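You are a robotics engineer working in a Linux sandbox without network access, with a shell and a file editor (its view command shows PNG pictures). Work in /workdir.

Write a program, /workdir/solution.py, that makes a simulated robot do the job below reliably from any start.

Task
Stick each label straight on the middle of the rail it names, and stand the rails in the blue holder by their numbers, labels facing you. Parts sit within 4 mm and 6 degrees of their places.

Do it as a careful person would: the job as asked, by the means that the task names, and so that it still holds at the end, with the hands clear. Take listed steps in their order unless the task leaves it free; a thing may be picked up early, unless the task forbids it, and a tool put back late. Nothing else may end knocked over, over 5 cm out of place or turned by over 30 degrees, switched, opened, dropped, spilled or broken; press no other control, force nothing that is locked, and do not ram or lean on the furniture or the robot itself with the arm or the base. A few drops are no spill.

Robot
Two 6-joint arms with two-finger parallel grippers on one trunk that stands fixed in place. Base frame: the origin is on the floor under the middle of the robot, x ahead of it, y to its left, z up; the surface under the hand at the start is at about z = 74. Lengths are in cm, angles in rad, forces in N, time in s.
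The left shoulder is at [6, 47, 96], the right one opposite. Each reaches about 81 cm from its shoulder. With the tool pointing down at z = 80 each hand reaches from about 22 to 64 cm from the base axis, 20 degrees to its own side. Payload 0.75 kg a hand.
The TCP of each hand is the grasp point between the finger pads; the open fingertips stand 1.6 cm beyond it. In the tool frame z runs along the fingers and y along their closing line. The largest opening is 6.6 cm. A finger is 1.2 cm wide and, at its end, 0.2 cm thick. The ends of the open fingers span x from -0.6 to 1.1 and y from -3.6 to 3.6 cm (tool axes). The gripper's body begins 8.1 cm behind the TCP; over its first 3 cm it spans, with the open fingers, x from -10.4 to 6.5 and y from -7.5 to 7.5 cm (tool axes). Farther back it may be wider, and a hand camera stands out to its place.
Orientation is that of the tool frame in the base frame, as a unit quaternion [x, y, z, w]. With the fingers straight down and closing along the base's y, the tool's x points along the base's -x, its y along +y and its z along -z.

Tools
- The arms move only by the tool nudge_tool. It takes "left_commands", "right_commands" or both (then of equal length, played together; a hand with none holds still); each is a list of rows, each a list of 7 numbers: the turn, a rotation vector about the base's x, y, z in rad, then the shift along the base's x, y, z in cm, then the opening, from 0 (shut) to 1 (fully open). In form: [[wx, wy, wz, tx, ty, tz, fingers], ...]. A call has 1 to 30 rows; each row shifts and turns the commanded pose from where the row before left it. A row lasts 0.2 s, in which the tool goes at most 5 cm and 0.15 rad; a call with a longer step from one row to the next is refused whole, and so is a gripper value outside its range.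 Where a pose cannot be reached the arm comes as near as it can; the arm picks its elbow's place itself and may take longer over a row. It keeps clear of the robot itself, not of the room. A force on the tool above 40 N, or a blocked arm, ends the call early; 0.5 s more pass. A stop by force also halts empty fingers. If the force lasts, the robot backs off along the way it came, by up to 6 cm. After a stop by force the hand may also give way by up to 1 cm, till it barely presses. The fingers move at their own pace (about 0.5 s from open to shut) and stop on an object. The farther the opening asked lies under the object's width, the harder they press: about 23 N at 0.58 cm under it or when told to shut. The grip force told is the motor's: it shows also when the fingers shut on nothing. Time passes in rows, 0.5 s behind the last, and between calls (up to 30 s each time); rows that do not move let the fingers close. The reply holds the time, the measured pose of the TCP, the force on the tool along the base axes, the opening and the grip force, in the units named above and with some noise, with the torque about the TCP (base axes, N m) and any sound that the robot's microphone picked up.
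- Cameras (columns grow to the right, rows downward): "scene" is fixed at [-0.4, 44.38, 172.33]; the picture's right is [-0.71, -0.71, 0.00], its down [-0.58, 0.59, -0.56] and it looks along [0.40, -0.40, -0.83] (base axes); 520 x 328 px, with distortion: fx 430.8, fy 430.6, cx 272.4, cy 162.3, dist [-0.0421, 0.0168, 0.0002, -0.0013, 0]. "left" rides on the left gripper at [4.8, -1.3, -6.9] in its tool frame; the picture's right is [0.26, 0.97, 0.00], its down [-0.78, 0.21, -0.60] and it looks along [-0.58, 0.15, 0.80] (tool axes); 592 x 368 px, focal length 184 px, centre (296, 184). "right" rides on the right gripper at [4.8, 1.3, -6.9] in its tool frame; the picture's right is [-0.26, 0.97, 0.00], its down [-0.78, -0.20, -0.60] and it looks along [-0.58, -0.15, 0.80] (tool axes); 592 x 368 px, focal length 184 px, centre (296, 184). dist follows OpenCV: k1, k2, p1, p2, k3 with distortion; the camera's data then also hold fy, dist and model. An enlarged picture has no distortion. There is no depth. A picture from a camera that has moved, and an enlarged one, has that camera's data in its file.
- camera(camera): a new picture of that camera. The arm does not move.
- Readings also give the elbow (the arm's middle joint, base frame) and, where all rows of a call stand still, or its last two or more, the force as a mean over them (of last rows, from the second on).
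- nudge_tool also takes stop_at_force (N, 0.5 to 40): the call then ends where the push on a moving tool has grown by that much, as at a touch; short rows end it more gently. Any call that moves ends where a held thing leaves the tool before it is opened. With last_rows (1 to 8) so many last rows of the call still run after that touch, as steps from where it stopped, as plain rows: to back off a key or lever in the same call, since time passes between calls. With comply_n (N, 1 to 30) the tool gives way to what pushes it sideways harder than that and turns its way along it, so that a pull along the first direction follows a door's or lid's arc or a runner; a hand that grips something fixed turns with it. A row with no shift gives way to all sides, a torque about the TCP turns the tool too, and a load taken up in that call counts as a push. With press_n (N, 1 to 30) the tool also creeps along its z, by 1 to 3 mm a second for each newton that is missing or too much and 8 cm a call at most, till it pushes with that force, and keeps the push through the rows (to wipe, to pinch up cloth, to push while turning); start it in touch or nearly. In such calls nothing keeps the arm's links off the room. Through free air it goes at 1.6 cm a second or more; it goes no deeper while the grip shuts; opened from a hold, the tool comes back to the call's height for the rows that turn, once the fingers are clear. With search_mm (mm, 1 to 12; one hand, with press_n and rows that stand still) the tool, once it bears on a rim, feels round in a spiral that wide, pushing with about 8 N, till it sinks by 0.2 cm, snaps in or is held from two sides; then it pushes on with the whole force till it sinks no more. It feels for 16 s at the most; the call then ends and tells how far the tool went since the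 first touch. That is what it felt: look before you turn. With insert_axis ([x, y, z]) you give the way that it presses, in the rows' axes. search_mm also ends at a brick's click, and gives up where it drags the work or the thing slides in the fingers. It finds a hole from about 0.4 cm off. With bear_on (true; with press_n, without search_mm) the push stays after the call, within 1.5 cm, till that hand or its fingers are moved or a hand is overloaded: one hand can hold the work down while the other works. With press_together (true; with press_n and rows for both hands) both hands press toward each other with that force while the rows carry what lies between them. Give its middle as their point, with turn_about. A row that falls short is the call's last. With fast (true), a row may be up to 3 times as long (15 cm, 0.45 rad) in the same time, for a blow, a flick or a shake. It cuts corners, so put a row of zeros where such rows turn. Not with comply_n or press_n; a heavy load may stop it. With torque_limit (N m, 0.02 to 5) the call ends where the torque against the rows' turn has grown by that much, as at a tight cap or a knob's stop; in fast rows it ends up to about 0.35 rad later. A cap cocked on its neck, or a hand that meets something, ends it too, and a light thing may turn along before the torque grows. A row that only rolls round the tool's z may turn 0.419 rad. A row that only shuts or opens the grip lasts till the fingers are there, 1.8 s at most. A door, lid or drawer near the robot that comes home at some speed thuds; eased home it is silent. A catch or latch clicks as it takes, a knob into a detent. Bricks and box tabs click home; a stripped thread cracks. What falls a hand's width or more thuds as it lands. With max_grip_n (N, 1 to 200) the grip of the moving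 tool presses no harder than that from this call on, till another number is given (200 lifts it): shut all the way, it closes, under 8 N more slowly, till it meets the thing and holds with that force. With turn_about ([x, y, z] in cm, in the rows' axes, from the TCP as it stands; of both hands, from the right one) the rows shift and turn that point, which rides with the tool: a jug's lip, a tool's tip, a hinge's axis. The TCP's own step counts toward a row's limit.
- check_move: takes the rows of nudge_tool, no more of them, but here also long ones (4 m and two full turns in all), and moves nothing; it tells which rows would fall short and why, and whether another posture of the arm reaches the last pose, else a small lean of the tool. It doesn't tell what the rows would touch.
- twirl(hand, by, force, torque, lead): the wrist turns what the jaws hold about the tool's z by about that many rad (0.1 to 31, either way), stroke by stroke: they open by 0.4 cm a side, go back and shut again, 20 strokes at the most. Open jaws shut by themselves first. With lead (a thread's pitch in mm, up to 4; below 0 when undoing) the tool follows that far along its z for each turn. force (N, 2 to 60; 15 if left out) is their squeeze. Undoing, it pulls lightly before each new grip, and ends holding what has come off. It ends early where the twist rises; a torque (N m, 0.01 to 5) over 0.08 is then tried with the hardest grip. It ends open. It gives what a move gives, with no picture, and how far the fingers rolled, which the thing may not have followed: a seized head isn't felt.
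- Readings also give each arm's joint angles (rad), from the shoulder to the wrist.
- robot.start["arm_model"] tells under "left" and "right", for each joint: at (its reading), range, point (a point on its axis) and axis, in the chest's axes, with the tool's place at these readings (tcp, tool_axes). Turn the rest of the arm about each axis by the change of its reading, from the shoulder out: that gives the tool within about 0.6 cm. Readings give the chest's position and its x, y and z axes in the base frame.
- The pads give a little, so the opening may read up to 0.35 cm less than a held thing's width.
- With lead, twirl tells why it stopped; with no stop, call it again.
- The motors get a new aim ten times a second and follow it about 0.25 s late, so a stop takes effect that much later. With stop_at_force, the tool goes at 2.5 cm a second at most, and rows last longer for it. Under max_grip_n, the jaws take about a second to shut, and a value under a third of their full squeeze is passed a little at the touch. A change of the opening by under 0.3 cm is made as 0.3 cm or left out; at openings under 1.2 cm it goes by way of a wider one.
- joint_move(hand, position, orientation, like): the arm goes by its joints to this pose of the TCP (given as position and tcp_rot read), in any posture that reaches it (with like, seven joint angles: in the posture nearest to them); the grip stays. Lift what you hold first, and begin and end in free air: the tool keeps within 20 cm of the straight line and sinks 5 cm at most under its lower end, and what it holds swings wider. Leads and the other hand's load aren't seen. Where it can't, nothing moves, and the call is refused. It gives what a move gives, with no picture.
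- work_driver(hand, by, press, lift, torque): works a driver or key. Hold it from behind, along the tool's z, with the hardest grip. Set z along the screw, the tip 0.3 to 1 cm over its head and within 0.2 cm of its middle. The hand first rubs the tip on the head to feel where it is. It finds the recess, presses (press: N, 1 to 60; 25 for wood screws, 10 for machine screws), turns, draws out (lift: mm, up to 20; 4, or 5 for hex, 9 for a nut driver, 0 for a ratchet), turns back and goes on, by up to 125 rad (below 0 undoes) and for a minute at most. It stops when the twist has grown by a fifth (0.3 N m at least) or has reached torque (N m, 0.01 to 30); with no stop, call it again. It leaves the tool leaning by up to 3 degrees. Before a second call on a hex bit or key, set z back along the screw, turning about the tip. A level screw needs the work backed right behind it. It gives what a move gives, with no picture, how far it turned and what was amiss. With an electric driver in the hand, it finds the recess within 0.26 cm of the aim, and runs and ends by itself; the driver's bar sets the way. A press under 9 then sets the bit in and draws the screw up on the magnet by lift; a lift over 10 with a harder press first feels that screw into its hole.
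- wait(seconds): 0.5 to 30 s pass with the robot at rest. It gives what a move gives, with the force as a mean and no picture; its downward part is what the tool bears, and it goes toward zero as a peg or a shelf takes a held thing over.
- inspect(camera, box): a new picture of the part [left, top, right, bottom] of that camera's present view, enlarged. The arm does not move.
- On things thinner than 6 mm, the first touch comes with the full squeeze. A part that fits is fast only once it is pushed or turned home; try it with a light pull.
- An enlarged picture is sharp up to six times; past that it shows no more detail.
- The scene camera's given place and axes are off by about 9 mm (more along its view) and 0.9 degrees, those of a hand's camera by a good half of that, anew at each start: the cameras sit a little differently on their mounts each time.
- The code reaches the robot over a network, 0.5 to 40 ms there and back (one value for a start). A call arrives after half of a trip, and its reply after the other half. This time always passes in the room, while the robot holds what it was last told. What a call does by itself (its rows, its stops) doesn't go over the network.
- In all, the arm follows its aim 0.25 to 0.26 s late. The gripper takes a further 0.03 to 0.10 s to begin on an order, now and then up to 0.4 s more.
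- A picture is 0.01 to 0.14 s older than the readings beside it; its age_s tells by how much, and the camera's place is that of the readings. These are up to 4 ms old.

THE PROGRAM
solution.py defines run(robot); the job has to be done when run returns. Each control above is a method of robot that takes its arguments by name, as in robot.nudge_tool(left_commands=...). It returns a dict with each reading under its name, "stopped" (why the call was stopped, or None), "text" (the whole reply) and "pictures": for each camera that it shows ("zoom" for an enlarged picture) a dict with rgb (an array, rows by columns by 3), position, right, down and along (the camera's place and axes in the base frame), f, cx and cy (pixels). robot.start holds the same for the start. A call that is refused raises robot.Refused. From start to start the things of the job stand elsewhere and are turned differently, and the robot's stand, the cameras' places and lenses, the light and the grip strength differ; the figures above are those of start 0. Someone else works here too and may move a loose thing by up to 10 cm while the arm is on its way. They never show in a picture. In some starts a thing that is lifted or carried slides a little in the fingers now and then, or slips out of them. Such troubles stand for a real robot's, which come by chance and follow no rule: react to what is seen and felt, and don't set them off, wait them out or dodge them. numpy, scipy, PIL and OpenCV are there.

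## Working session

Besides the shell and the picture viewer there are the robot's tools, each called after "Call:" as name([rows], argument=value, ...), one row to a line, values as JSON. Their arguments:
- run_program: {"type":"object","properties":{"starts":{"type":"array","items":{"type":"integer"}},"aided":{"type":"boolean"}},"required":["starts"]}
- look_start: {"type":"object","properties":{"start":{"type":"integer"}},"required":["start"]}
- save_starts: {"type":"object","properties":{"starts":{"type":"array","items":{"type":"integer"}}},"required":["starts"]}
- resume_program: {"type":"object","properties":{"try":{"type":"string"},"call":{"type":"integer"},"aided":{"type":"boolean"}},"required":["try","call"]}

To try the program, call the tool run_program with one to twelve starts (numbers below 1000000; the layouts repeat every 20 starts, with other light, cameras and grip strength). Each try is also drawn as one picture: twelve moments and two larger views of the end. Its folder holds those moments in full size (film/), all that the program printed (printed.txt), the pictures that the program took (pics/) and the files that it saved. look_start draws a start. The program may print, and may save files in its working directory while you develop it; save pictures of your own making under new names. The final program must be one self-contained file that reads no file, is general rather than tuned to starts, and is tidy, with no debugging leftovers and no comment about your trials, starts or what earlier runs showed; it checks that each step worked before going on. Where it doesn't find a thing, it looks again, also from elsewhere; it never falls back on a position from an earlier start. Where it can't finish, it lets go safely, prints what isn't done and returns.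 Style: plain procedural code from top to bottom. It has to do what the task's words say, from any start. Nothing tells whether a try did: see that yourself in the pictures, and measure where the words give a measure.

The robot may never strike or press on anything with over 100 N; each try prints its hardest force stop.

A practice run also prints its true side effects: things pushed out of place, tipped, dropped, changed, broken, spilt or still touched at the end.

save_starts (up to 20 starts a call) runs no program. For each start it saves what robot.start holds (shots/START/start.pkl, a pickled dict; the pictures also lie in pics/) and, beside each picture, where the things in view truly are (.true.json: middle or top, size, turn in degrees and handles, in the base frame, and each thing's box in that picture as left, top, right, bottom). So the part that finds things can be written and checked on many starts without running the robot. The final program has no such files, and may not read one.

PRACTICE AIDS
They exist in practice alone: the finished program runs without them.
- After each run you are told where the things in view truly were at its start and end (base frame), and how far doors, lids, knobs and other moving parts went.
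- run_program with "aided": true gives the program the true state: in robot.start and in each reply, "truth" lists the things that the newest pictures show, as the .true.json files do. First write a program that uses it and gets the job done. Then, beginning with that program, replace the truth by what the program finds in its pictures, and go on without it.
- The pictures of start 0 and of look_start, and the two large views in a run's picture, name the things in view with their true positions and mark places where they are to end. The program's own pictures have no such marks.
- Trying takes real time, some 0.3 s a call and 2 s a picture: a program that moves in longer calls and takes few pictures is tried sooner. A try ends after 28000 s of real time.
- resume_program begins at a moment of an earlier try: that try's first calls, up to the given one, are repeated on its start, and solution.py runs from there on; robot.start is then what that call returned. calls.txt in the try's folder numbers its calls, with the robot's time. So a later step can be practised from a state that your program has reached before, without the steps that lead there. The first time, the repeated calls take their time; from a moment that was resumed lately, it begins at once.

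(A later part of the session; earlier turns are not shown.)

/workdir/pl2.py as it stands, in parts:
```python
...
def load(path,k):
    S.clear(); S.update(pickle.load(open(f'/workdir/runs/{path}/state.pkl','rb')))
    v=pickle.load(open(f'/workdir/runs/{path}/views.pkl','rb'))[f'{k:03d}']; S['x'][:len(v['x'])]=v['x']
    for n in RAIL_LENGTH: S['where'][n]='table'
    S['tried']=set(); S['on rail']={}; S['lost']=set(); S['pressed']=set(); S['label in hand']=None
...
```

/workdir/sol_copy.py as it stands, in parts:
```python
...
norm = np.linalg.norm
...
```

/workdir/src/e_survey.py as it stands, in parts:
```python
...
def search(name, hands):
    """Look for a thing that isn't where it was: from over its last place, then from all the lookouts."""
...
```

View /workdir/runs/190_start401/film.png

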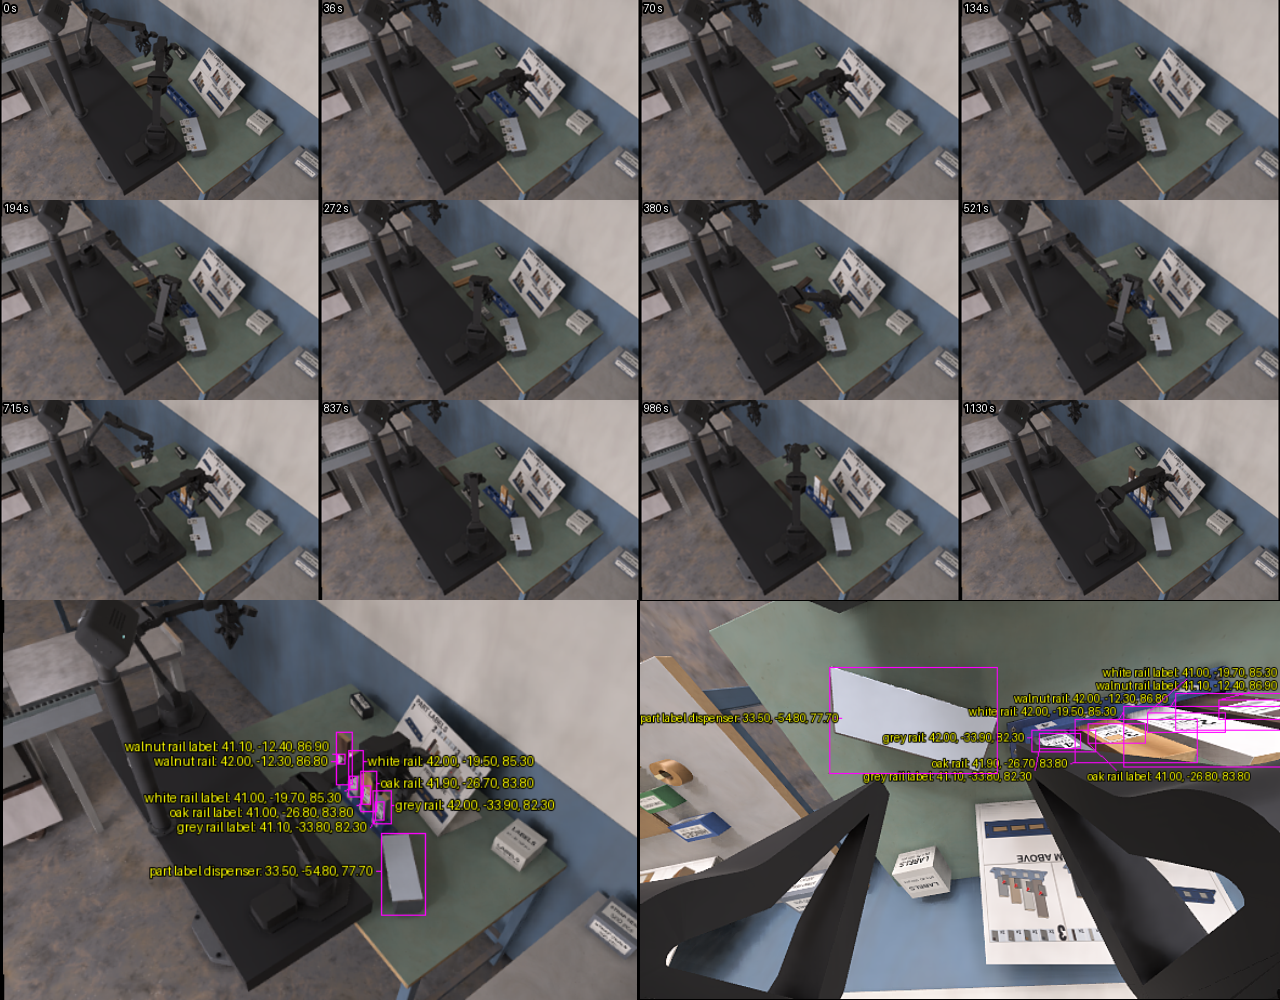

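Call:
run_program(starts=[413,414,415,416,417,418,419,420,421,429,430,431])

```text
start 413: the program ran to its end; ended at 1119 s after 918 calls; force stops 0; side effects: none; picture: runs/191_start413/film.png
truly, at the start (base frame, cm): walnut rail middle [45.9, 2.1, 74.9], turned -90.0 degrees; walnut rail label middle [49.4, -55.0, 81.6], turned -70.0 degrees; white rail middle [57.2, 26.4, 74.9], turned -118.0 degrees; white rail label middle [45.3, -43.8, 81.6], turned -70.0 degrees; oak rail middle [34.2, 14.1, 74.9], turned 77.0 degrees; oak rail label middle [51.5, -60.7, 81.6], turned -70.0 degrees; grey rail middle [39.1, -6.4, 74.9], turned -85.0 degrees; grey rail label middle [47.4, -49.4, 81.6], turned -70.0 degrees; labelling leaflet middle [74.7, -9.7, 87.3], turned -85.0 degrees; part label dispenser middle [52.3, -50.8, 77.7], turned -70.0 degrees
truly, at the end (base frame, cm): walnut rail middle [51.9, -7.3, 86.8], turned -90.0 degrees; walnut rail label middle [51.0, -7.3, 86.7], turned -90.0 degrees; white rail middle [52.0, -14.5, 85.3], turned 90.0 degrees; white rail label middle [51.1, -14.2, 86.1], turned -90.0 degrees; oak rail middle [52.0, -21.7, 83.8], turned -90.0 degrees; oak rail label middle [51.1, -21.6, 83.9], turned -90.0 degrees; grey rail middle [52.0, -28.9, 82.3], turned -90.0 degrees; grey rail label middle [51.1, -29.0, 82.4], turned -90.0 degrees; part label dispenser middle [52.1, -50.8, 77.7], turned -70.0 degrees
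Not done: the label was not seen true on the middle of the white rail.

start 414: the program ran to its end; ended at 1021 s after 861 calls; force stops 0; side effects: none; picture: runs/191_start414/film.png
truly, at the start (base frame, cm): walnut rail middle [44.1, 8.3, 74.9], turned -80.0 degrees; walnut rail label middle [39.3, -44.9, 81.6], turned -71.0 degrees; white rail middle [42.2, 33.6, 74.9], turned -24.0 degrees; white rail label middle [35.5, -33.6, 81.6], turned -71.0 degrees; oak rail middle [43.0, 17.5, 74.9], turned -90.0 degrees; oak rail label middle [41.3, -50.6, 81.6], turned -71.0 degrees; grey rail middle [39.6, -8.6, 74.9], turned -134.0 degrees; grey rail label middle [37.4, -39.2, 81.6], turned -71.0 degrees; part label dispenser middle [42.3, -40.8, 77.7], turned -71.0 degrees; labelling leaflet middle [74.5, -14.5, 87.3], turned -108.0 degrees
truly, at the end (base frame, cm): walnut rail middle [52.1, -2.1, 86.8], turned -90.0 degrees; walnut rail label middle [51.1, -2.1, 86.7], turned -90.0 degrees; white rail middle [52.0, -9.5, 85.3], turned -90.0 degrees; white rail label middle [51.0, -9.6, 85.4], turned -90.0 degrees; oak rail middle [51.9, -16.7, 83.8], turned -90.0 degrees; oak rail label middle [51.0, -16.7, 83.9], turned -90.0 degrees; grey rail middle [52.0, -23.9, 82.3], turned 90.0 degrees; grey rail label middle [51.1, -24.0, 82.3], turned -90.0 degrees; part label dispenser middle [42.3, -40.8, 77.7], turned -71.0 degrees

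start 415: the program ran to its end; ended at 1141 s after 943 calls; force stops 0; side effects: none; picture: runs/191_start415/film.png
truly, at the start (base frame, cm): walnut rail middle [38.2, 10.9, 74.9], turned -69.0 degrees; walnut rail label middle [53.5, -46.0, 81.6], turned -85.0 degrees; white rail middle [52.8, 35.5, 74.9], turned -64.0 degrees; white rail label middle [52.4, -34.1, 81.6], turned -85.0 degrees; oak rail middle [46.0, 22.6, 74.9], turned -88.0 degrees; oak rail label middle [54.0, -52.0, 81.6], turned -85.0 degrees; grey rail middle [36.0, -14.4, 74.9], turned 74.0 degrees; grey rail label middle [52.9, -40.1, 81.6], turned -85.0 degrees; labelling leaflet middle [73.0, 2.6, 87.3], turned -94.0 degrees
truly, at the end (base frame, cm): walnut rail middle [52.0, 2.9, 86.8], turned -90.0 degrees; walnut rail label middle [51.0, 2.8, 86.9], turned -90.0 degrees; white rail middle [52.0, -4.5, 85.3], turned 90.0 degrees; white rail label middle [51.1, -4.5, 85.3], turned -90.0 degrees; oak rail middle [52.0, -11.7, 83.8], turned -90.0 degrees; oak rail label middle [51.0, -11.8, 83.9], turned -90.0 degrees; grey rail middle [52.0, -18.7, 82.3], turned -90.0 degrees; grey rail label middle [51.1, -18.7, 82.4], turned -90.0 degrees; part label dispenser middle [57.3, -42.7, 77.7], turned -85.0 degrees

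start 416: the program ran to its end; ended at 1005 s after 837 calls; force stops 0; side effects: none; picture: runs/191_start416/film.png
truly, at the start (base frame, cm): walnut rail middle [58.4, 13.7, 74.9], turned -86.0 degrees; walnut rail label middle [34.3, -45.8, 81.6], turned -82.0 degrees; white rail middle [37.7, 34.9, 74.9], turned -89.0 degrees; white rail label middle [32.6, -34.0, 81.6], turned -82.0 degrees; oak rail middle [33.9, 13.0, 74.9], turned -98.0 degrees; oak rail label middle [35.2, -51.8, 81.6], turned -82.0 degrees; grey rail middle [34.7, -19.8, 74.9], turned -96.0 degrees; grey rail label middle [33.5, -39.9, 81.6], turned -82.0 degrees
truly, at the end (base frame, cm): walnut rail middle [46.9, 2.7, 86.8], turned 90.0 degrees; walnut rail label middle [46.0, 2.9, 86.8], turned -90.0 degrees; white rail middle [47.0, -4.4, 85.3], turned -90.0 degrees; white rail label middle [46.1, -4.3, 85.4], turned -90.0 degrees; oak rail middle [47.1, -11.7, 83.8], turned -90.0 degrees; oak rail label middle [46.1, -11.7, 83.9], turned -90.0 degrees; grey rail middle [47.0, -18.9, 82.3], turned -90.0 degrees; grey rail label middle [46.1, -18.8, 82.4], turned -90.0 degrees; part label dispenser middle [38.0, -42.3, 77.7], turned -82.0 degrees

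start 417: the program ran to its end; ended at 1095 s after 909 calls; force stops 0; side effects: none; picture: runs/191_start417/film.png
truly, at the start (base frame, cm): walnut rail middle [44.0, -0.3, 74.9], turned -93.0 degrees; walnut rail label middle [43.3, -61.5, 81.6], turned -107.0 degrees; white rail middle [48.3, 25.1, 74.9], turned 67.0 degrees; white rail label middle [46.9, -50.1, 81.6], turned -107.0 degrees; oak rail middle [37.7, 7.9, 74.9], turned -87.0 degrees; oak rail label middle [41.6, -67.3, 81.6], turned -107.0 degrees; grey rail middle [34.4, -21.7, 74.9], turned 1.0 degrees; grey rail label middle [45.1, -55.8, 81.6], turned -107.0 degrees; labelling leaflet middle [68.9, -11.1, 87.3], turned -88.0 degrees
truly, at the end (base frame, cm): walnut rail middle [47.1, -12.2, 86.8], turned 90.0 degrees; walnut rail label middle [46.1, -12.3, 86.8], turned -90.0 degrees; white rail middle [47.0, -19.5, 85.3], turned -90.0 degrees; white rail label middle [46.1, -19.6, 85.2], turned -90.0 degrees; oak rail middle [46.9, -26.6, 83.8], turned -90.0 degrees; oak rail label middle [46.0, -26.6, 83.8], turned -90.0 degrees; grey rail middle [47.0, -33.7, 82.3], turned 90.0 degrees; grey rail label middle [46.1, -33.7, 82.4], turned -90.0 degrees; part label dispenser middle [48.0, -59.8, 77.7], turned -106.0 degrees

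start 418: the program ran to its end; ended at 1164 s after 980 calls; force stops 0; side effects: none; picture: runs/191_start418/film.png
truly, at the start (base frame, cm): walnut rail middle [36.2, -4.8, 74.9], turned 113.0 degrees; walnut rail label middle [43.7, -56.1, 81.6], turned -97.0 degrees; white rail middle [47.0, 19.1, 74.9], turned -73.0 degrees; white rail label middle [45.2, -44.2, 81.6], turned -97.0 degrees; oak rail middle [37.7, 7.7, 74.9], turned -89.0 degrees; oak rail label middle [43.0, -62.0, 81.6], turned -97.0 degrees; grey rail middle [31.3, -24.4, 74.9], turned 103.0 degrees; grey rail label middle [44.5, -50.1, 81.6], turned -97.0 degrees; labelling leaflet middle [71.3, -15.7, 87.3], turned -99.0 degrees; part label dispenser middle [48.2, -53.6, 77.7], turned -97.0 degrees
truly, at the end (base frame, cm): walnut rail middle [46.9, -12.3, 86.8], turned 90.0 degrees; walnut rail label middle [46.0, -12.4, 86.9], turned -90.0 degrees; white rail middle [47.0, -19.5, 85.3], turned -90.0 degrees; white rail label middle [46.1, -19.6, 85.5], turned -90.0 degrees; oak rail middle [47.0, -26.7, 83.8], turned -90.0 degrees; oak rail label middle [46.1, -26.7, 83.8], turned -90.0 degrees; grey rail middle [47.0, -33.9, 82.3], turned 90.0 degrees; grey rail label middle [46.1, -33.9, 82.4], turned -90.0 degrees; part label dispenser middle [48.2, -53.6, 77.7], turned -97.0 degrees

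start 419: the program ran to its end; ended at 1112 s after 935 calls; force stops 0; side effects: none; picture: runs/191_start419/film.png
truly, at the start (base frame, cm): walnut rail middle [42.5, -0.7, 74.9], turned -94.0 degrees; walnut rail label middle [37.7, -57.9, 81.6], turned -65.0 degrees; white rail middle [45.5, 21.4, 74.9], turned 103.0 degrees; white rail label middle [32.6, -47.0, 81.6], turned -65.0 degrees; oak rail middle [38.1, 10.3, 74.9], turned -79.0 degrees; oak rail label middle [40.2, -63.3, 81.6], turned -65.0 degrees; grey rail middle [34.2, -15.6, 74.9], turned -130.0 degrees; grey rail label middle [35.1, -52.5, 81.6], turned -65.0 degrees; part label dispenser middle [40.2, -53.4, 77.7], turned -65.0 degrees; labelling leaflet middle [75.5, -26.2, 87.3], turned -82.0 degrees
truly, at the end (base frame, cm): walnut rail middle [51.9, -12.3, 86.8], turned -90.0 degrees; walnut rail label middle [51.0, -12.4, 87.0], turned -91.0 degrees; white rail middle [52.0, -19.5, 85.3], turned -90.0 degrees; white rail label middle [51.1, -19.6, 85.4], turned -90.0 degrees; oak rail middle [51.9, -26.5, 83.8], turned -90.0 degrees; oak rail label middle [51.0, -26.6, 83.8], turned -90.0 degrees; grey rail middle [51.9, -33.9, 82.3], turned 90.0 degrees; grey rail label middle [51.0, -33.8, 82.4], turned -90.0 degrees; part label dispenser middle [40.0, -53.4, 77.7], turned -65.0 degrees

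start 420: the program ran to its end; ended at 1150 s after 946 calls; force stops 0; side effects: none; picture: runs/191_start420/film.png
truly, at the start (base frame, cm): walnut rail middle [40.4, 14.3, 74.9], turned -94.0 degrees; walnut rail label middle [30.7, -40.0, 81.6], turned -115.0 degrees; white rail middle [49.1, 38.4, 74.9], turned -83.0 degrees; white rail label middle [35.8, -29.1, 81.6], turned -115.0 degrees; oak rail middle [37.3, 25.0, 74.9], turned -81.0 degrees; oak rail label middle [28.2, -45.5, 81.6], turned -115.0 degrees; grey rail middle [33.8, -11.0, 74.9], turned -5.0 degrees; grey rail label middle [33.2, -34.6, 81.6], turned -115.0 degrees; labelling leaflet middle [67.5, -6.7, 87.3], turned -85.0 degrees; part label dispenser middle [35.8, -39.0, 77.7], turned -115.0 degrees
truly, at the end (base frame, cm): walnut rail middle [42.1, 2.8, 86.8], turned -90.0 degrees; walnut rail label middle [41.2, 2.8, 87.0], turned -90.0 degrees; white rail middle [41.9, -4.3, 85.3], turned -90.0 degrees; white rail label middle [41.0, -4.3, 85.4], turned -90.0 degrees; oak rail middle [42.0, -11.7, 83.8], turned -90.0 degrees; oak rail label middle [41.0, -11.5, 83.8], turned -90.0 degrees; grey rail middle [42.0, -18.9, 82.3], turned -90.0 degrees; grey rail label middle [41.0, -18.8, 82.4], turned -90.0 degrees; part label dispenser middle [35.7, -39.0, 77.7], turned -115.0 degrees

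start 421: the program ran to its end; ended at 1100 s after 969 calls; force stops 0; side effects: none; picture: runs/191_start421/film.png
truly, at the start (base frame, cm): walnut rail middle [38.5, -2.7, 74.9], turned -75.0 degrees; walnut rail label middle [25.1, -53.8, 81.6], turned -116.0 degrees; white rail middle [42.3, 23.5, 74.9], turned 79.0 degrees; white rail label middle [30.2, -43.0, 81.6], turned -116.0 degrees; oak rail middle [32.8, 8.7, 74.9], turned -95.0 degrees; oak rail label middle [22.5, -59.2, 81.6], turned -116.0 degrees; grey rail middle [26.2, -26.7, 74.9], turned -3.0 degrees; grey rail label middle [27.6, -48.4, 81.6], turned -116.0 degrees; labelling leaflet middle [67.6, -30.3, 87.3], turned -98.0 degrees
truly, at the end (base frame, cm): walnut rail middle [42.0, -12.3, 86.8], turned -90.0 degrees; walnut rail label middle [41.0, -12.3, 86.7], turned -90.0 degrees; white rail middle [42.0, -19.5, 85.3], turned 90.0 degrees; white rail label middle [41.1, -19.4, 85.3], turned -90.0 degrees; oak rail middle [42.0, -26.6, 83.8], turned -90.0 degrees; oak rail label middle [41.1, -26.5, 83.7], turned -90.0 degrees; grey rail middle [41.9, -33.9, 82.3], turned -90.0 degrees; grey rail label middle [41.0, -33.9, 82.4], turned -90.0 degrees; part label dispenser middle [34.0, -54.7, 77.7], turned -122.0 degrees

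start 429: the program ran to its end; ended at 1046 s after 875 calls; force stops 0; side effects: none; picture: runs/191_start429/film.png
truly, at the start (base frame, cm): walnut rail middle [35.6, -5.6, 74.9], turned -87.0 degrees; walnut rail label middle [26.9, -59.0, 81.6], turned -107.0 degrees; white rail middle [47.4, 16.5, 74.9], turned 110.0 degrees; white rail label middle [30.4, -47.5, 81.6], turned -107.0 degrees; oak rail middle [31.7, 4.2, 74.9], turned -79.0 degrees; oak rail label middle [25.1, -64.7, 81.6], turned -107.0 degrees; grey rail middle [27.6, -31.6, 74.9], turned -37.0 degrees; grey rail label middle [28.7, -53.2, 81.6], turned -107.0 degrees; part label dispenser middle [31.7, -57.3, 77.7], turned -107.0 degrees; labelling leaflet middle [69.1, -22.5, 87.3], turned -94.0 degrees
truly, at the end (base frame, cm): walnut rail middle [28.1, -5.8, 74.9], turned 0.0 degrees; walnut rail label middle [29.7, -59.9, 81.5], turned -108.0 degrees; white rail middle [42.0, -24.5, 85.3], turned -90.0 degrees; white rail label middle [41.1, -24.7, 85.5], turned -90.0 degrees; oak rail middle [42.0, -31.5, 83.8], turned -89.0 degrees; oak rail label middle [41.1, -31.4, 83.9], turned -89.0 degrees; grey rail middle [42.0, -38.8, 82.3], turned -90.0 degrees; grey rail label middle [41.1, -39.0, 82.3], turned -90.0 degrees; part label dispenser middle [31.7, -57.3, 77.7], turned -107.0 degrees
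Not done: the walnut rail has no label.
Not done: the walnut rail is not in the holder.

start 430: the program ran to its end; ended at 1184 s after 962 calls; force stops 0; side effects: none; picture: runs/191_start430/film.png
truly, at the start (base frame, cm): walnut rail middle [33.3, 7.4, 74.9], turned -88.0 degrees; walnut rail label middle [29.7, -48.0, 81.6], turned -103.0 degrees; white rail middle [43.6, 34.0, 74.9], turned 35.0 degrees; white rail label middle [32.5, -36.3, 81.6], turned -103.0 degrees; oak rail middle [25.0, 15.9, 74.9], turned -90.0 degrees; oak rail label middle [28.4, -53.8, 81.6], turned -103.0 degrees; grey rail middle [27.4, -16.7, 74.9], turned 104.0 degrees; grey rail label middle [31.1, -42.2, 81.6], turned -103.0 degrees; labelling leaflet middle [63.3, -12.8, 87.3], turned -102.0 degrees
truly, at the end (base frame, cm): walnut rail middle [41.9, -2.2, 86.8], turned -90.0 degrees; walnut rail label middle [41.0, -2.1, 87.1], turned -90.0 degrees; white rail middle [42.0, -9.5, 85.3], turned 90.0 degrees; white rail label middle [41.1, -9.5, 85.4], turned -90.0 degrees; oak rail middle [42.0, -16.6, 83.8], turned -90.0 degrees; oak rail label middle [41.0, -16.5, 83.9], turned -90.0 degrees; grey rail middle [42.0, -23.9, 82.3], turned 90.0 degrees; grey rail label middle [41.1, -23.9, 82.3], turned -90.0 degrees; part label dispenser middle [34.4, -46.0, 77.7], turned -103.0 degrees

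start 431: the program ran to its end; ended at 1119 s after 989 calls; force stops 0; side effects: none; picture: runs/191_start431/film.png
truly, at the start (base frame, cm): walnut rail middle [32.2, -9.0, 74.9], turned -81.0 degrees; walnut rail label middle [31.0, -59.3, 81.6], turned -56.0 degrees; white rail middle [43.7, 18.5, 74.9], turned -44.0 degrees; white rail label middle [24.3, -49.3, 81.6], turned -56.0 degrees; oak rail middle [34.2, 1.4, 74.9], turned -100.0 degrees; oak rail label middle [34.3, -64.3, 81.6], turned -56.0 degrees; grey rail middle [27.2, -31.7, 74.9], turned -27.0 degrees; grey rail label middle [27.7, -54.3, 81.6], turned -56.0 degrees; labelling leaflet middle [69.2, -27.3, 87.3], turned -87.0 degrees; part label dispenser middle [32.8, -54.5, 77.7], turned -56.0 degrees
truly, at the end (base frame, cm): walnut rail middle [41.9, -17.3, 86.8], turned -90.0 degrees; walnut rail label middle [41.0, -17.3, 86.9], turned -90.0 degrees; white rail middle [42.0, -24.3, 85.3], turned -90.0 degrees; white rail label middle [41.1, -24.3, 85.4], turned -90.0 degrees; oak rail middle [41.9, -31.7, 83.8], turned -90.0 degrees; oak rail label middle [41.0, -31.7, 83.8], turned -90.0 degrees; grey rail middle [42.0, -38.8, 82.3], turned -90.0 degrees; grey rail label middle [41.1, -38.7, 82.5], turned -90.0 degrees; part label dispenser middle [35.9, -52.3, 77.7], turned -67.0 degrees
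```

```bash
cd /workdir; cp solution.py final_v1.py; ls runs/191_start413/pics | wc -l; ls runs/191_start413/pics | head -5; head -3 runs/191_start413/calls.txt | cut -c1-300; grep -n 'bear_on\|press_n' runs/191_start413/calls.txt | cut -c1-160
```

```text
372
000_left.json
000_left.png
000_right.json
000_right.png
000_scene.json
1 4.2 s nudge_tool
2 8.5 s nudge_tool
3 13.3 s nudge_tool
```

```bash
cd /workdir && awk '{print $4}' runs/191_start413/calls.txt | sort | uniq -c; ls runs/191_start413/pics/*.png | xargs -n1 basename | tr '\n' ' ' | sed 's/.png//g; s/_right/R/g; s/_left/L/g; s/_zoom/Z/g'; cat runs/191_start413/pics/$(ls runs/191_start413/pics | grep json | tail -1)
```

```text
    145 camera
      8 check_move
     38 inspect
    727 nudge_tool
000L 000R 000_scene 007Z 009R 013Z 015R 019Z 021R 025Z 027R 031Z 033R 039Z 041L 045Z 047L 051Z 053L 057Z 059L 063Z 065L 069R 072R 076R 083R 089R 100R 105R 112R 121R 125R 137R 141R 143R 150R 153R 156R 158R 160R 162R 164R 167R 168R 173R 197R 222R 225R 230R 241R 244R 249R 252R 257R 267Z 272Z 275Z 277Z 282Z 284Z 286Z 289R 298L 302L 308L 313L 317L 332L 334L 342L 352R 358R 369R 375R 378R 384R 387R 390R 392R 394R 396R 397R 401R 428R 452R 455R 458R 468R 472R 478R 483R 487R 497Z 501Z 505Z 513Z 518Z 520Z 523Z 526R 532L 537L 548L 551L 557L 567R 569R 581R 585R 589R 595R 603R 607R 610R 612R 614R 617R 618R 621R 639R 663R 665R 667R 670R 673R 683R 688R 693R 697R 701R 711Z 715Z 718Z 721Z 726Z 728Z 730Z 733R 741R 744R 747R 762R 765R 770R 779R 781R 792R 796R 798R 804R 807R 810R 812R 814R 815R 824R 828R 832R 834R 837R 838R 842R 865R 889R 893R 898R 908R 913R 919R 924R 929R 939Z 943Z 944R 948Z 949R 952Z 953R 958Z 959R 961Z 962R 964Z 965R 968R {"position": [41.61, -7.66, 104.19], "right": [-0.0477, -0.9925, -0.1123], "down": [-0.758, 0.1092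, -0.643], "along": [0.6505, 0.0544, -0.7575], "f": 183.9, "cx": 296.0, "cy": 184.0, "age_s": 0.047}
```

```bash
cd /workdir && cat > mp.py <<'EOF'
import sys,cv2,glob,numpy as np
run=sys.argv[1]; x0,y0,x1,y1=map(int,sys.argv[2].split(',')); ims=[]
for n in sys.argv[3:]:
    f=glob.glob(f'runs/{run}/pics/{int(n):03d}_*.png')[0]; im=cv2.imread(f)[y0:y1,x0:x1]; im=cv2.resize(im,(400,int(400*(y1-y0)/(x1-x0))),interpolation=cv2.INTER_CUBIC)
    cv2.putText(im,n,(4,16),0,.6,(0,255,255),2); ims.append(im)
while len(ims)%4: ims.append(0*ims[0])
cv2.imwrite('o.png',np.vstack([np.hstack(ims[i:i+4]) for i in range(0,len(ims),4)]))
EOF
python3 mp.py 191_start413 200,60,400,230 589 595 603 607 610 612 614 617 618 621 639 663 665 667 397 401; sed -n '596,640p' runs/191_start413/calls.txt | awk '{printf "%s:%s%s ",$1,$2,substr($4,1,1)}'; echo;  sed -n '396,430p' runs/191_start413/calls.txt | awk '{printf "%s:%s%s ",$1,$2,substr($4,1,1)}'
```

```text
596:778.4n 597:779.2n 598:781.0n 599:781.7n 600:782.9n 601:783.6n 602:784.4n 603:786.1n 604:786.8n 605:788.5n 606:789.3n 607:790.0n 608:791.8n 609:792.5n 610:793.3n 611:794.0n 612:794.7n 613:796.5n 614:797.2n 615:798.6n 616:798.6c 617:800.0n 618:800.0c 619:801.3n 620:801.3c 621:803.7n 622:809.6n 623:809.7c 624:810.5n 625:811.3n 626:811.4c 627:812.2n 628:812.9n 629:813.6n 630:814.4n 631:815.1n 632:815.9n 633:816.6n 634:818.1n 635:819.2n 636:819.2c 637:825.2n 638:825.9n 639:826.7n 640:826.7c 
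396:555.1n 397:555.8n 398:557.6n 399:558.3n 400:559.8n 401:560.6n 402:561.3n 403:563.1n 404:563.8n 405:564.5n 406:565.3n 407:566.0n 408:567.8n 409:568.5n 410:569.8n 411:569.9c 412:572.1n 413:576.5n 414:576.5c 415:577.3n 416:578.1n 417:578.2c 418:579.0n 419:579.7n 420:580.5n 421:581.2n 422:582.0n 423:582.7n 424:583.4n 425:584.9n 426:586.0n 427:586.1c 428:592.4n 429:593.2n 430:593.9n 
```

View /workdir/o.png

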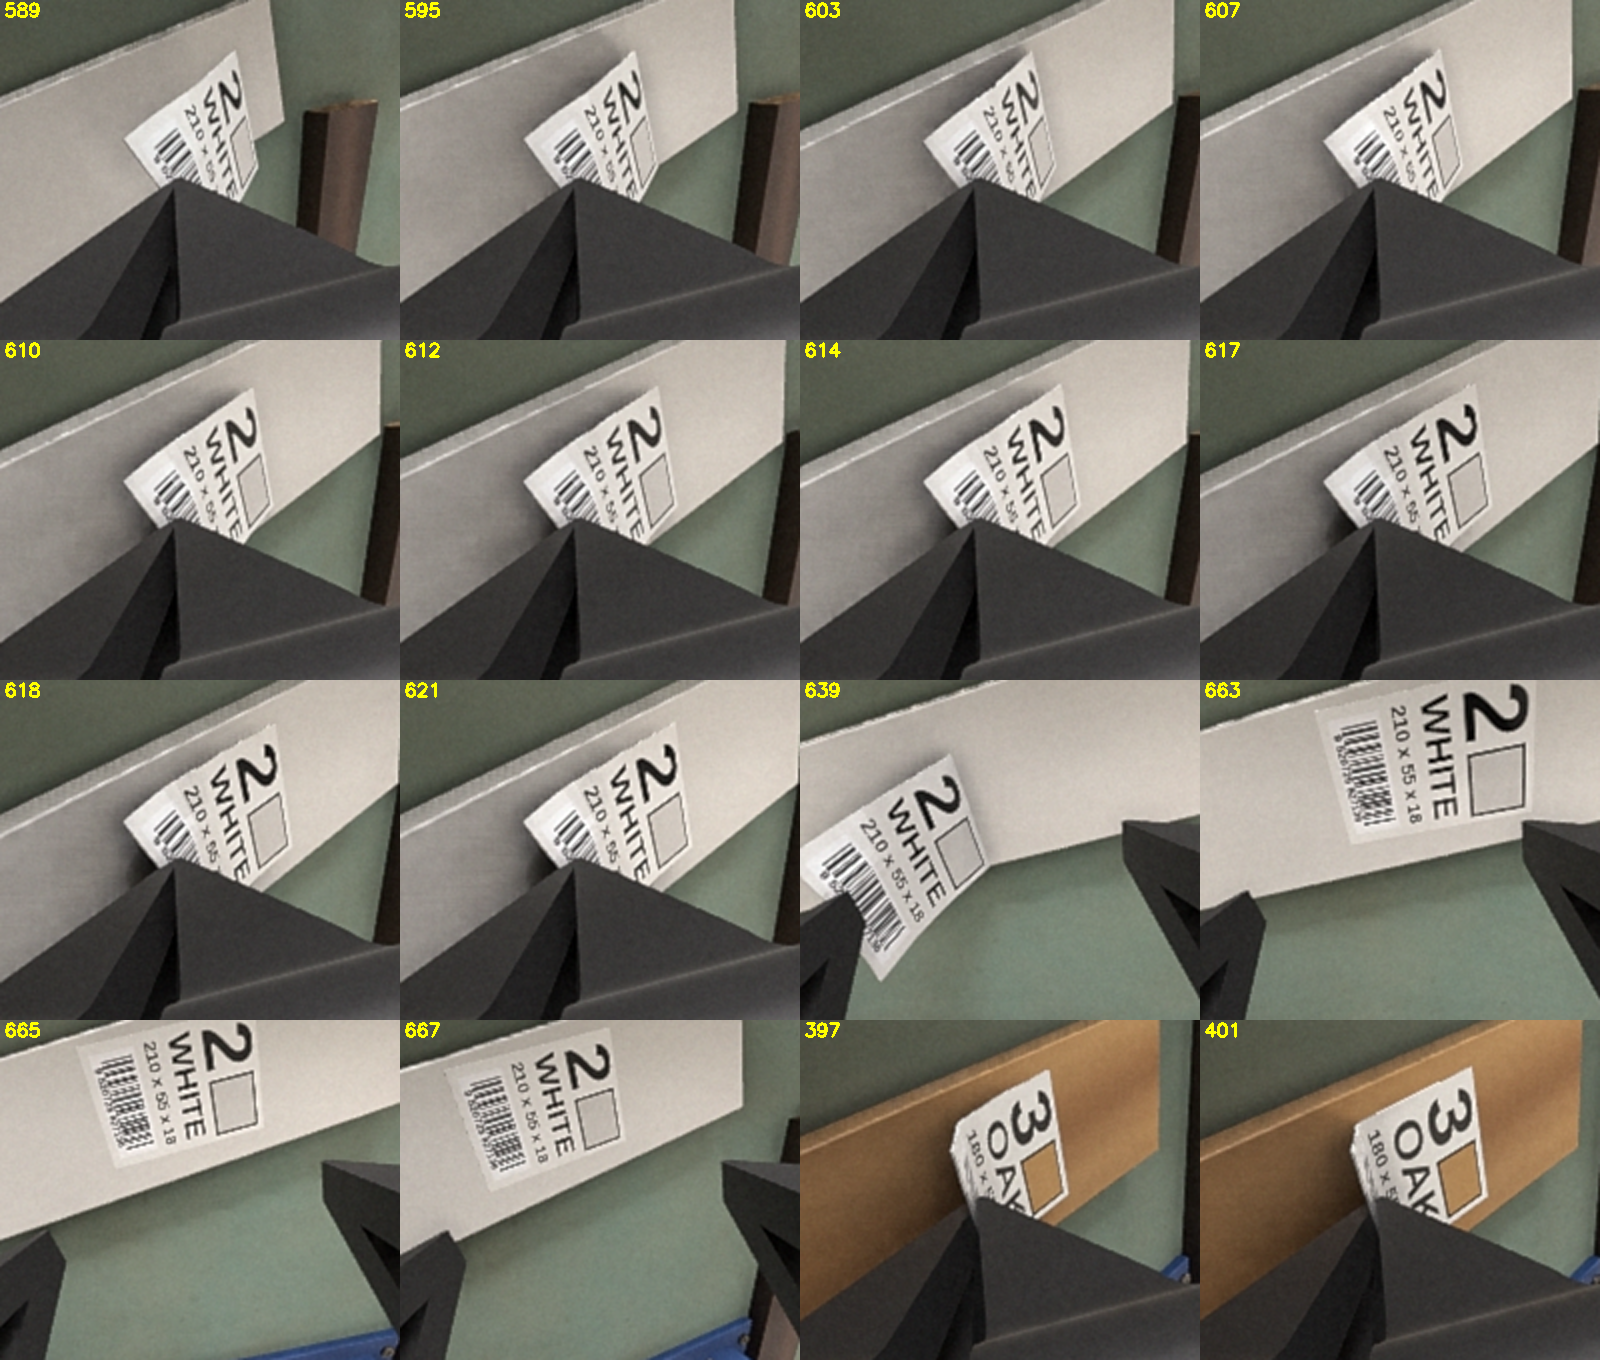

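```bash
cd /workdir && cat > an70.py <<'EOF'
import glob,re,collections
st=collections.defaultdict(lambda:[0,0]); lay=collections.defaultdict(list); rel=[0,0]
for d in sorted(glob.glob('runs/18[3-9]_*')):
    try: L=open(d+'/log.txt').read().split('\n')
    except: continue
    s=int(d.split('start')[1]); last=None; seen=set()
    for l in L:
        m=re.search(r'\] pick (\w+) (\d+)',l)
        if m:
            last=(int(m[2]),m[1] in seen); seen.add(m[1]); st[last][0]+=1
            if not last[1]: lay[s%20].append(m[1][:2]+m[2])
        if 'stayed on the dispenser' in l: st[last][1]+=1
        if 'RELEASE' in l:
            rel[0]+=1
            if re.search(r'False -?[\d.]+$',l): rel[1]+=1; print(d,l)
for k in sorted(st): print(k,st[k])
for k in sorted(lay): print(k,dict(collections.Counter(lay[k])))
print(rel)
EOF
python3 an70.py; ls runs/191_start429/pics/*.png | xargs -n1 basename | tail -32| tr '\n' ' ' | sed 's/.png//g; s/_right/R/g; s/_left/L/g; s/_zoom/Z/g'; grep -n "OVERHANG" src/*.py
```

```text
(50, False) [6, 0]
(55, False) [27, 0]
(60, False) [2, 0]
(65, False) [12, 0]
(65, True) [2, 1]
(70, False) [28, 0]
(70, True) [6, 3]
(75, False) [21, 7]
(75, True) [2, 0]
(80, False) [2, 0]
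0 {'gr50': 2, 'oa75': 2, 'wh55': 2, 'wa75': 2}
1 {'gr80': 2, 'gr75': 1, 'oa75': 1, 'wh50': 1, 'wa70': 1}
2 {'gr55': 1, 'oa55': 1, 'wh70': 1, 'wa55': 1}
3 {'gr70': 1, 'oa55': 1, 'wh75': 1, 'wa55': 1}
4 {'gr75': 2, 'oa70': 2, 'wh70': 2, 'wa75': 2}
5 {'gr70': 1, 'oa65': 1, 'wh70': 1, 'wa70': 1}
6 {'gr75': 1, 'oa55': 1, 'wh70': 1, 'wa70': 1}
7 {'gr65': 1, 'oa55': 1, 'wh70': 1, 'wa55': 1}
8 {'gr75': 1, 'oa55': 1, 'wh75': 1, 'wa50': 1}
9 {'oa55': 2, 'wh65': 2, 'wa70': 2, 'gr75': 2}
10 {'gr70': 2, 'oa75': 2, 'wh50': 2, 'wa70': 2}
11 {'gr55': 1, 'oa55': 1, 'wh75': 1, 'wa55': 1}
12 {'gr60': 1, 'oa70': 1, 'wh65': 1, 'wa70': 1}
13 {'gr55': 1, 'oa55': 1, 'wh55': 1, 'wa55': 1}
14 {'gr70': 1, 'oa55': 1, 'wh70': 1, 'wa55': 1}
15 {'gr65': 1, 'oa60': 1, 'wh65': 1, 'wa65': 1}
16 {'gr75': 1, 'oa55': 1, 'wh70': 1, 'wa75': 1}
17 {'gr70': 1, 'oa65': 1, 'wh65': 1, 'wa65': 1}
18 {'gr70': 1, 'oa65': 1, 'wh70': 1, 'wa70': 1}
19 {'gr55': 1, 'wh55': 1, 'wa55': 1, 'oa55': 1}
[94, 0]
704R 707R 708R 712R 737R 761R 764R 769R 779R 783R 788R 793R 795R 806Z 810Z 813Z 817Z 822Z 824Z 826Z 829R 836L 841L 851L 856L 862L 873R 876R 889R 898R 900R 913R src/c_things.py:7:LABEL_PITCH, OVERHANG, DISPENSER_HEIGHT = 6.0, 2.4, 7.55
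src/h_labels.py:104:    if slot is None or slot[1, 3] > OVERHANG - 0.05:
```

```bash
cd /workdir && python3 mp.py 191_start429 150,20,450,260 873 876 889 898 900 913; for d in runs/19[01]_*; do echo -n "$d "; wc -l < $d/calls.txt; done | awk '{printf "%s ",$2}'
```

```text
1005 860 860 909 1013 872 918 819 961 991 963 881 918 861 943 837 909 980 935 946 969 875 962 989 
```

View /workdir/o.png

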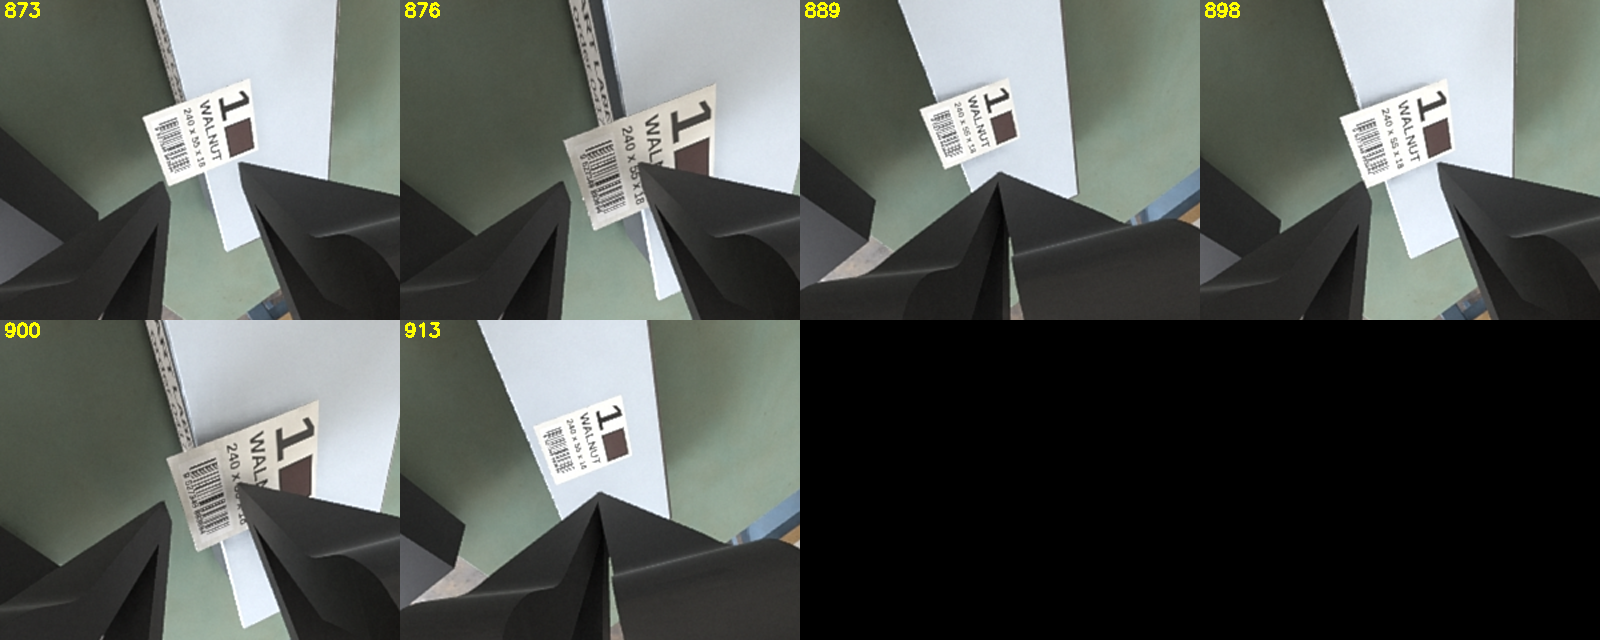

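```bash
cd /workdir && cat sm11.py; python3 sm11.py 188_; python3 sm11.py 189_; cat exp_p2.py; ls exp*.py
```

```text
import sys,glob,re
for pat in sys.argv[1:]:
  for d in sorted(glob.glob(f'runs/{pat}*')):
    for l in open(d+'/log.txt'):
        if '] pick ' in l: p=l.split('pick ')[1].strip()
        if '] trace' in l: t=l.split('trace')[1].strip()
        if '] depth' in l:
            v=[float(x) for x in re.findall(r'-?\d+\.?\d*',l.split('depth')[1])]
            if v[0]<.35: print(d[5:8],d[14:],p,t,'D',v)
188 304 oak 70 7,-93|0,0,0 40,4|1,6,0 52,51|2,11,3 109,103|4,16,0 102,85|4,15,0 118,101|4,17,3 98,82|6,15,15 109,82|6,15,15 105,96|7,15,18 177,140|11,18,0 D [0.09, 0.0, 0.69]
188 304 walnut 75 -2,-78|0,0,0 31,2|1,6,0 68,69|2,13,0 92,91|4,16,0 100,86|4,16,0 133,111|6,18,0 111,84|4,17,0 118,103|12,0,1 120,97|12,0,1 129,110|12,0,1 164,117|12,0,1 D [-6.37, -0.2, -0.59]
188 310 oak 75 -4,-66|0,0,0 29,7|1,8,0 62,61|2,12,0 102,93|4,16,0 124,108|6,18,3 118,92|5,17,1 110,97|11,1,1 114,94|11,3,3 132,100|11,3,3 97,92|11,3,3 139,103|11,3,3 D [-5.73, -0.32, -1.6]
188 310 oak 70 -15,-97|0,3,5 40,1|1,8,26 74,56|5,12,11 97,93|8,0,0 109,87|8,0,0 115,113|8,0,0 107,89|8,0,0 97,75|8,0,0 114,103|8,0,0 152,121|8,0,0 D [-5.81, -0.18, -2.87]
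188 311 white 75 3,-73|0,0,0 42,4|1,9,0 75,68|3,14,0 88,86|4,16,0 133,101|6,18,0 140,109|16,0,0 115,90|16,0,0 108,91|16,0,0 132,99|16,0,0 106,86|16,0,0 142,96|16,0,0 D [-6.26, -0.21, -0.16]
188 311 white 70 1,-88|0,0,0 43,12|1,8,26 59,54|6,7,7 93,85|7,0,0 126,96|7,0,0 108,77|7,0,0 116,98|7,0,0 106,90|7,0,0 101,76|7,0,0 137,89|7,0,0 D [-6.26, -0.06, -2.21]
188 311 white 65 28,-98|0,0,0 44,17|0,0,0 79,58|0,0,0 105,100|0,0,0 107,77|0,0,0 125,86|0,0,0 103,80|0,0,0 102,72|0,0,0 139,91|0,0,0 D [-6.08, -0.5, -2.9]
188 311 walnut 55 26,-74|0,0,0 53,11|1,7,0 83,71|4,13,13 101,52|5,11,11 94,61|4,12,12 86,40|5,10,10 140,81|-14,37,109 D [0.1, -0.14, 0.0]
188 320 oak 75 2,-80|0,0,0 21,-6|1,6,0 59,55|2,12,0 98,90|4,16,0 126,97|6,18,0 121,93|6,17,0 111,93|15,0,0 109,90|15,0,0 108,94|15,0,0 105,93|15,0,0 149,106|15,0,0 D [-6.21, 0.54, -0.22]
189 309 grey 75 5,-79|0,0,0 40,-5|1,9,0 61,41|2,11,0 73,79|3,14,0 50,36|2,11,0 101,68|10,0,0 97,62|10,0,0 101,70|10,0,0 96,70|10,0,0 106,72|10,0,0 137,80|10,0,0 D [-6.07, -0.64, -1.3]
189 330 oak 75 7,-84|0,0,0 33,-2|0,8,0 41,42|1,10,0 78,76|3,15,0 70,51|2,13,0 118,74|13,0,0 106,64|13,0,0 94,67|13,0,0 69,53|13,0,0 74,58|13,0,0 110,71|13,0,0 D [-5.87, -0.51, -1.52]
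189 330 oak 70 -6,-104|0,0,0 17,-32|0,1,0 62,23|1,11,4 76,38|1,15,17 81,41|9,0,0 77,45|9,0,0 99,52|9,0,0 87,61|9,0,0 70,34|9,0,0 99,40|9,0,0 D [-5.81, -0.38, -2.55]
189 340 oak 75 -8,-80|0,-1,0 34,-4|3,0,0 55,48|3,0,0 70,76|3,0,0 94,45|3,0,0 87,56|3,0,0 90,61|3,0,0 86,73|3,0,0 78,53|3,0,0 86,57|3,0,0 126,74|3,0,0 D [-5.86, 0.5, -1.53]
189 340 white 55 32,-65|0,0,0 56,6|0,6,0 73,50|1,10,0 65,27|0,8,0 76,31|1,9,0 91,46|3,11,11 147,98|4,15,22 D [0.33, 0.25, 0.21]
def setup(robot,path,k):
    restore_at(robot,path,k,list(RAIL_LENGTH),[]); S['on liner']={n:label_slot(k) for n,k in (('white',0),('grey',1),('walnut',2),('oak',3))}; S['label in hand']=None; S['missed']={}; S['pressed']=set(); S['true']=set()
def lab(name,T):
    t=truth(name+' rail label'); 
    return t and (apply(inv(T),t['centre']).round(2).tolist(),round(t['foot_top_z'][1]-81.6,1),t['tilt'],round(np.degrees(wrap(rad(t['yaw'])-yaw_of(T[:2,0])))))
exp.py
exp_b.py
exp_job.py
exp_p2.py
exp_pick.py
exp_pin.py
exp_pk.py
exp_rel.py
```

```bash
cd /workdir && cat > an71.py <<'EOF'
import glob,json,numpy as np,sys
# tool pose from the right camera's data; list pictures taken with the fingertips over the dispenser's height
C=np.array([[-0.26,0.97,0],[-0.78,-0.20,-0.60],[-0.58,-0.15,0.80]]).T
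for d in sorted(glob.glob(sys.argv[1])):
    seq=[]
    for f in sorted(glob.glob(d+'/pics/*_right.json'),key=lambda f:int(f.split('/')[-1].split('_')[0])):
        j=json.load(open(f)); R=np.array([j['right'],j['down'],j['along']]).T@C.T; p=np.array(j['position'])-R@[4.8,1.3,-6.9]+R@[.36,0,1.5]
        seq.append((int(f.split('/')[-1].split('_')[0]),p,np.degrees(np.arcsin(-R[2,2]/np.linalg.norm(R[:,2]))),abs(R[2,0])))
    out=[]
    for a,b,c in zip(seq,seq[1:],seq[2:]):
        if b[1][1]<-25 and b[3]<.15 and abs(a[2]-b[2])<4 and abs(c[2]-b[2])<4 and 78<b[1][2]<85 and 3.5<a[1][2]-b[1][2]<6.5 and 7<c[1][2]-b[1][2]<11: out.append(f"{b[0]}:{b[2]:.0f}@{b[1][1]:.0f}")
    print(d[5:],len(out),*out)
EOF
python3 an71.py 'runs/19[01]_*'
```

```text
190_start401 4 116:81@-48 450:75@-59 695:71@-44 904:75@-54
190_start402 4 119:54@-55 343:55@-67 548:69@-49 750:55@-61
190_start403 4 90:71@-41 308:55@-52 532:71@-36 750:55@-47
190_start404 4 121:73@-44 343:69@-56 584:69@-37 775:73@-50
190_start405 4 121:75@-41 342:66@-53 602:70@-35 860:70@-47
190_start406 4 125:76@-47 337:56@-58 583:76@-41 788:72@-52
190_start407 4 124:63@-58 358:54@-70 564:69@-51 800:55@-64
190_start408 4 88:73@-45 309:56@-58 528:73@-39 738:52@-51
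190_start409 4 115:76@-52 334:55@-63 593:65@-47 832:71@-58
190_start410 4 120:71@-42 423:77@-53 685:49@-37 881:72@-48
190_start411 4 117:57@-55 328:56@-65 628:76@-46 845:56@-57
190_start412 4 90:60@-43 346:69@-55 561:60@-37 789:69@-49
191_start413 4 125:55@-49 358:55@-60 569:55@-43 781:55@-55
191_start414 4 88:72@-40 323:54@-51 548:72@-34 768:54@-45
191_start415 4 92:65@-40 401:60@-53 632:65@-34 853:64@-46
191_start416 4 131:74@-40 352:55@-53 561:70@-34 758:74@-46
191_start417 4 122:71@-55 328:66@-66 547:65@-49 801:71@-60
191_start418 4 121:70@-49 353:66@-61 614:69@-43 878:70@-55
191_start419 5 87:54@-54 112:54@-53 331:54@-64 622:54@-48 824:54@-59
191_start420 5 88:52@-34 130:52@-34 352:75@-44 632:57@-28 837:76@-39
191_start421 4 117:80@-48 428:76@-59 669:51@-44 864:70@-54
191_start429 6 116:76@-52 144:76@-53 376:55@-64 629:65@-47 876:70@-58 900:71@-58
191_start430 4 120:71@-42 407:76@-53 608:49@-37 814:71@-48
191_start431 4 118:56@-55 333:57@-65 644:76@-46 873:56@-57
```

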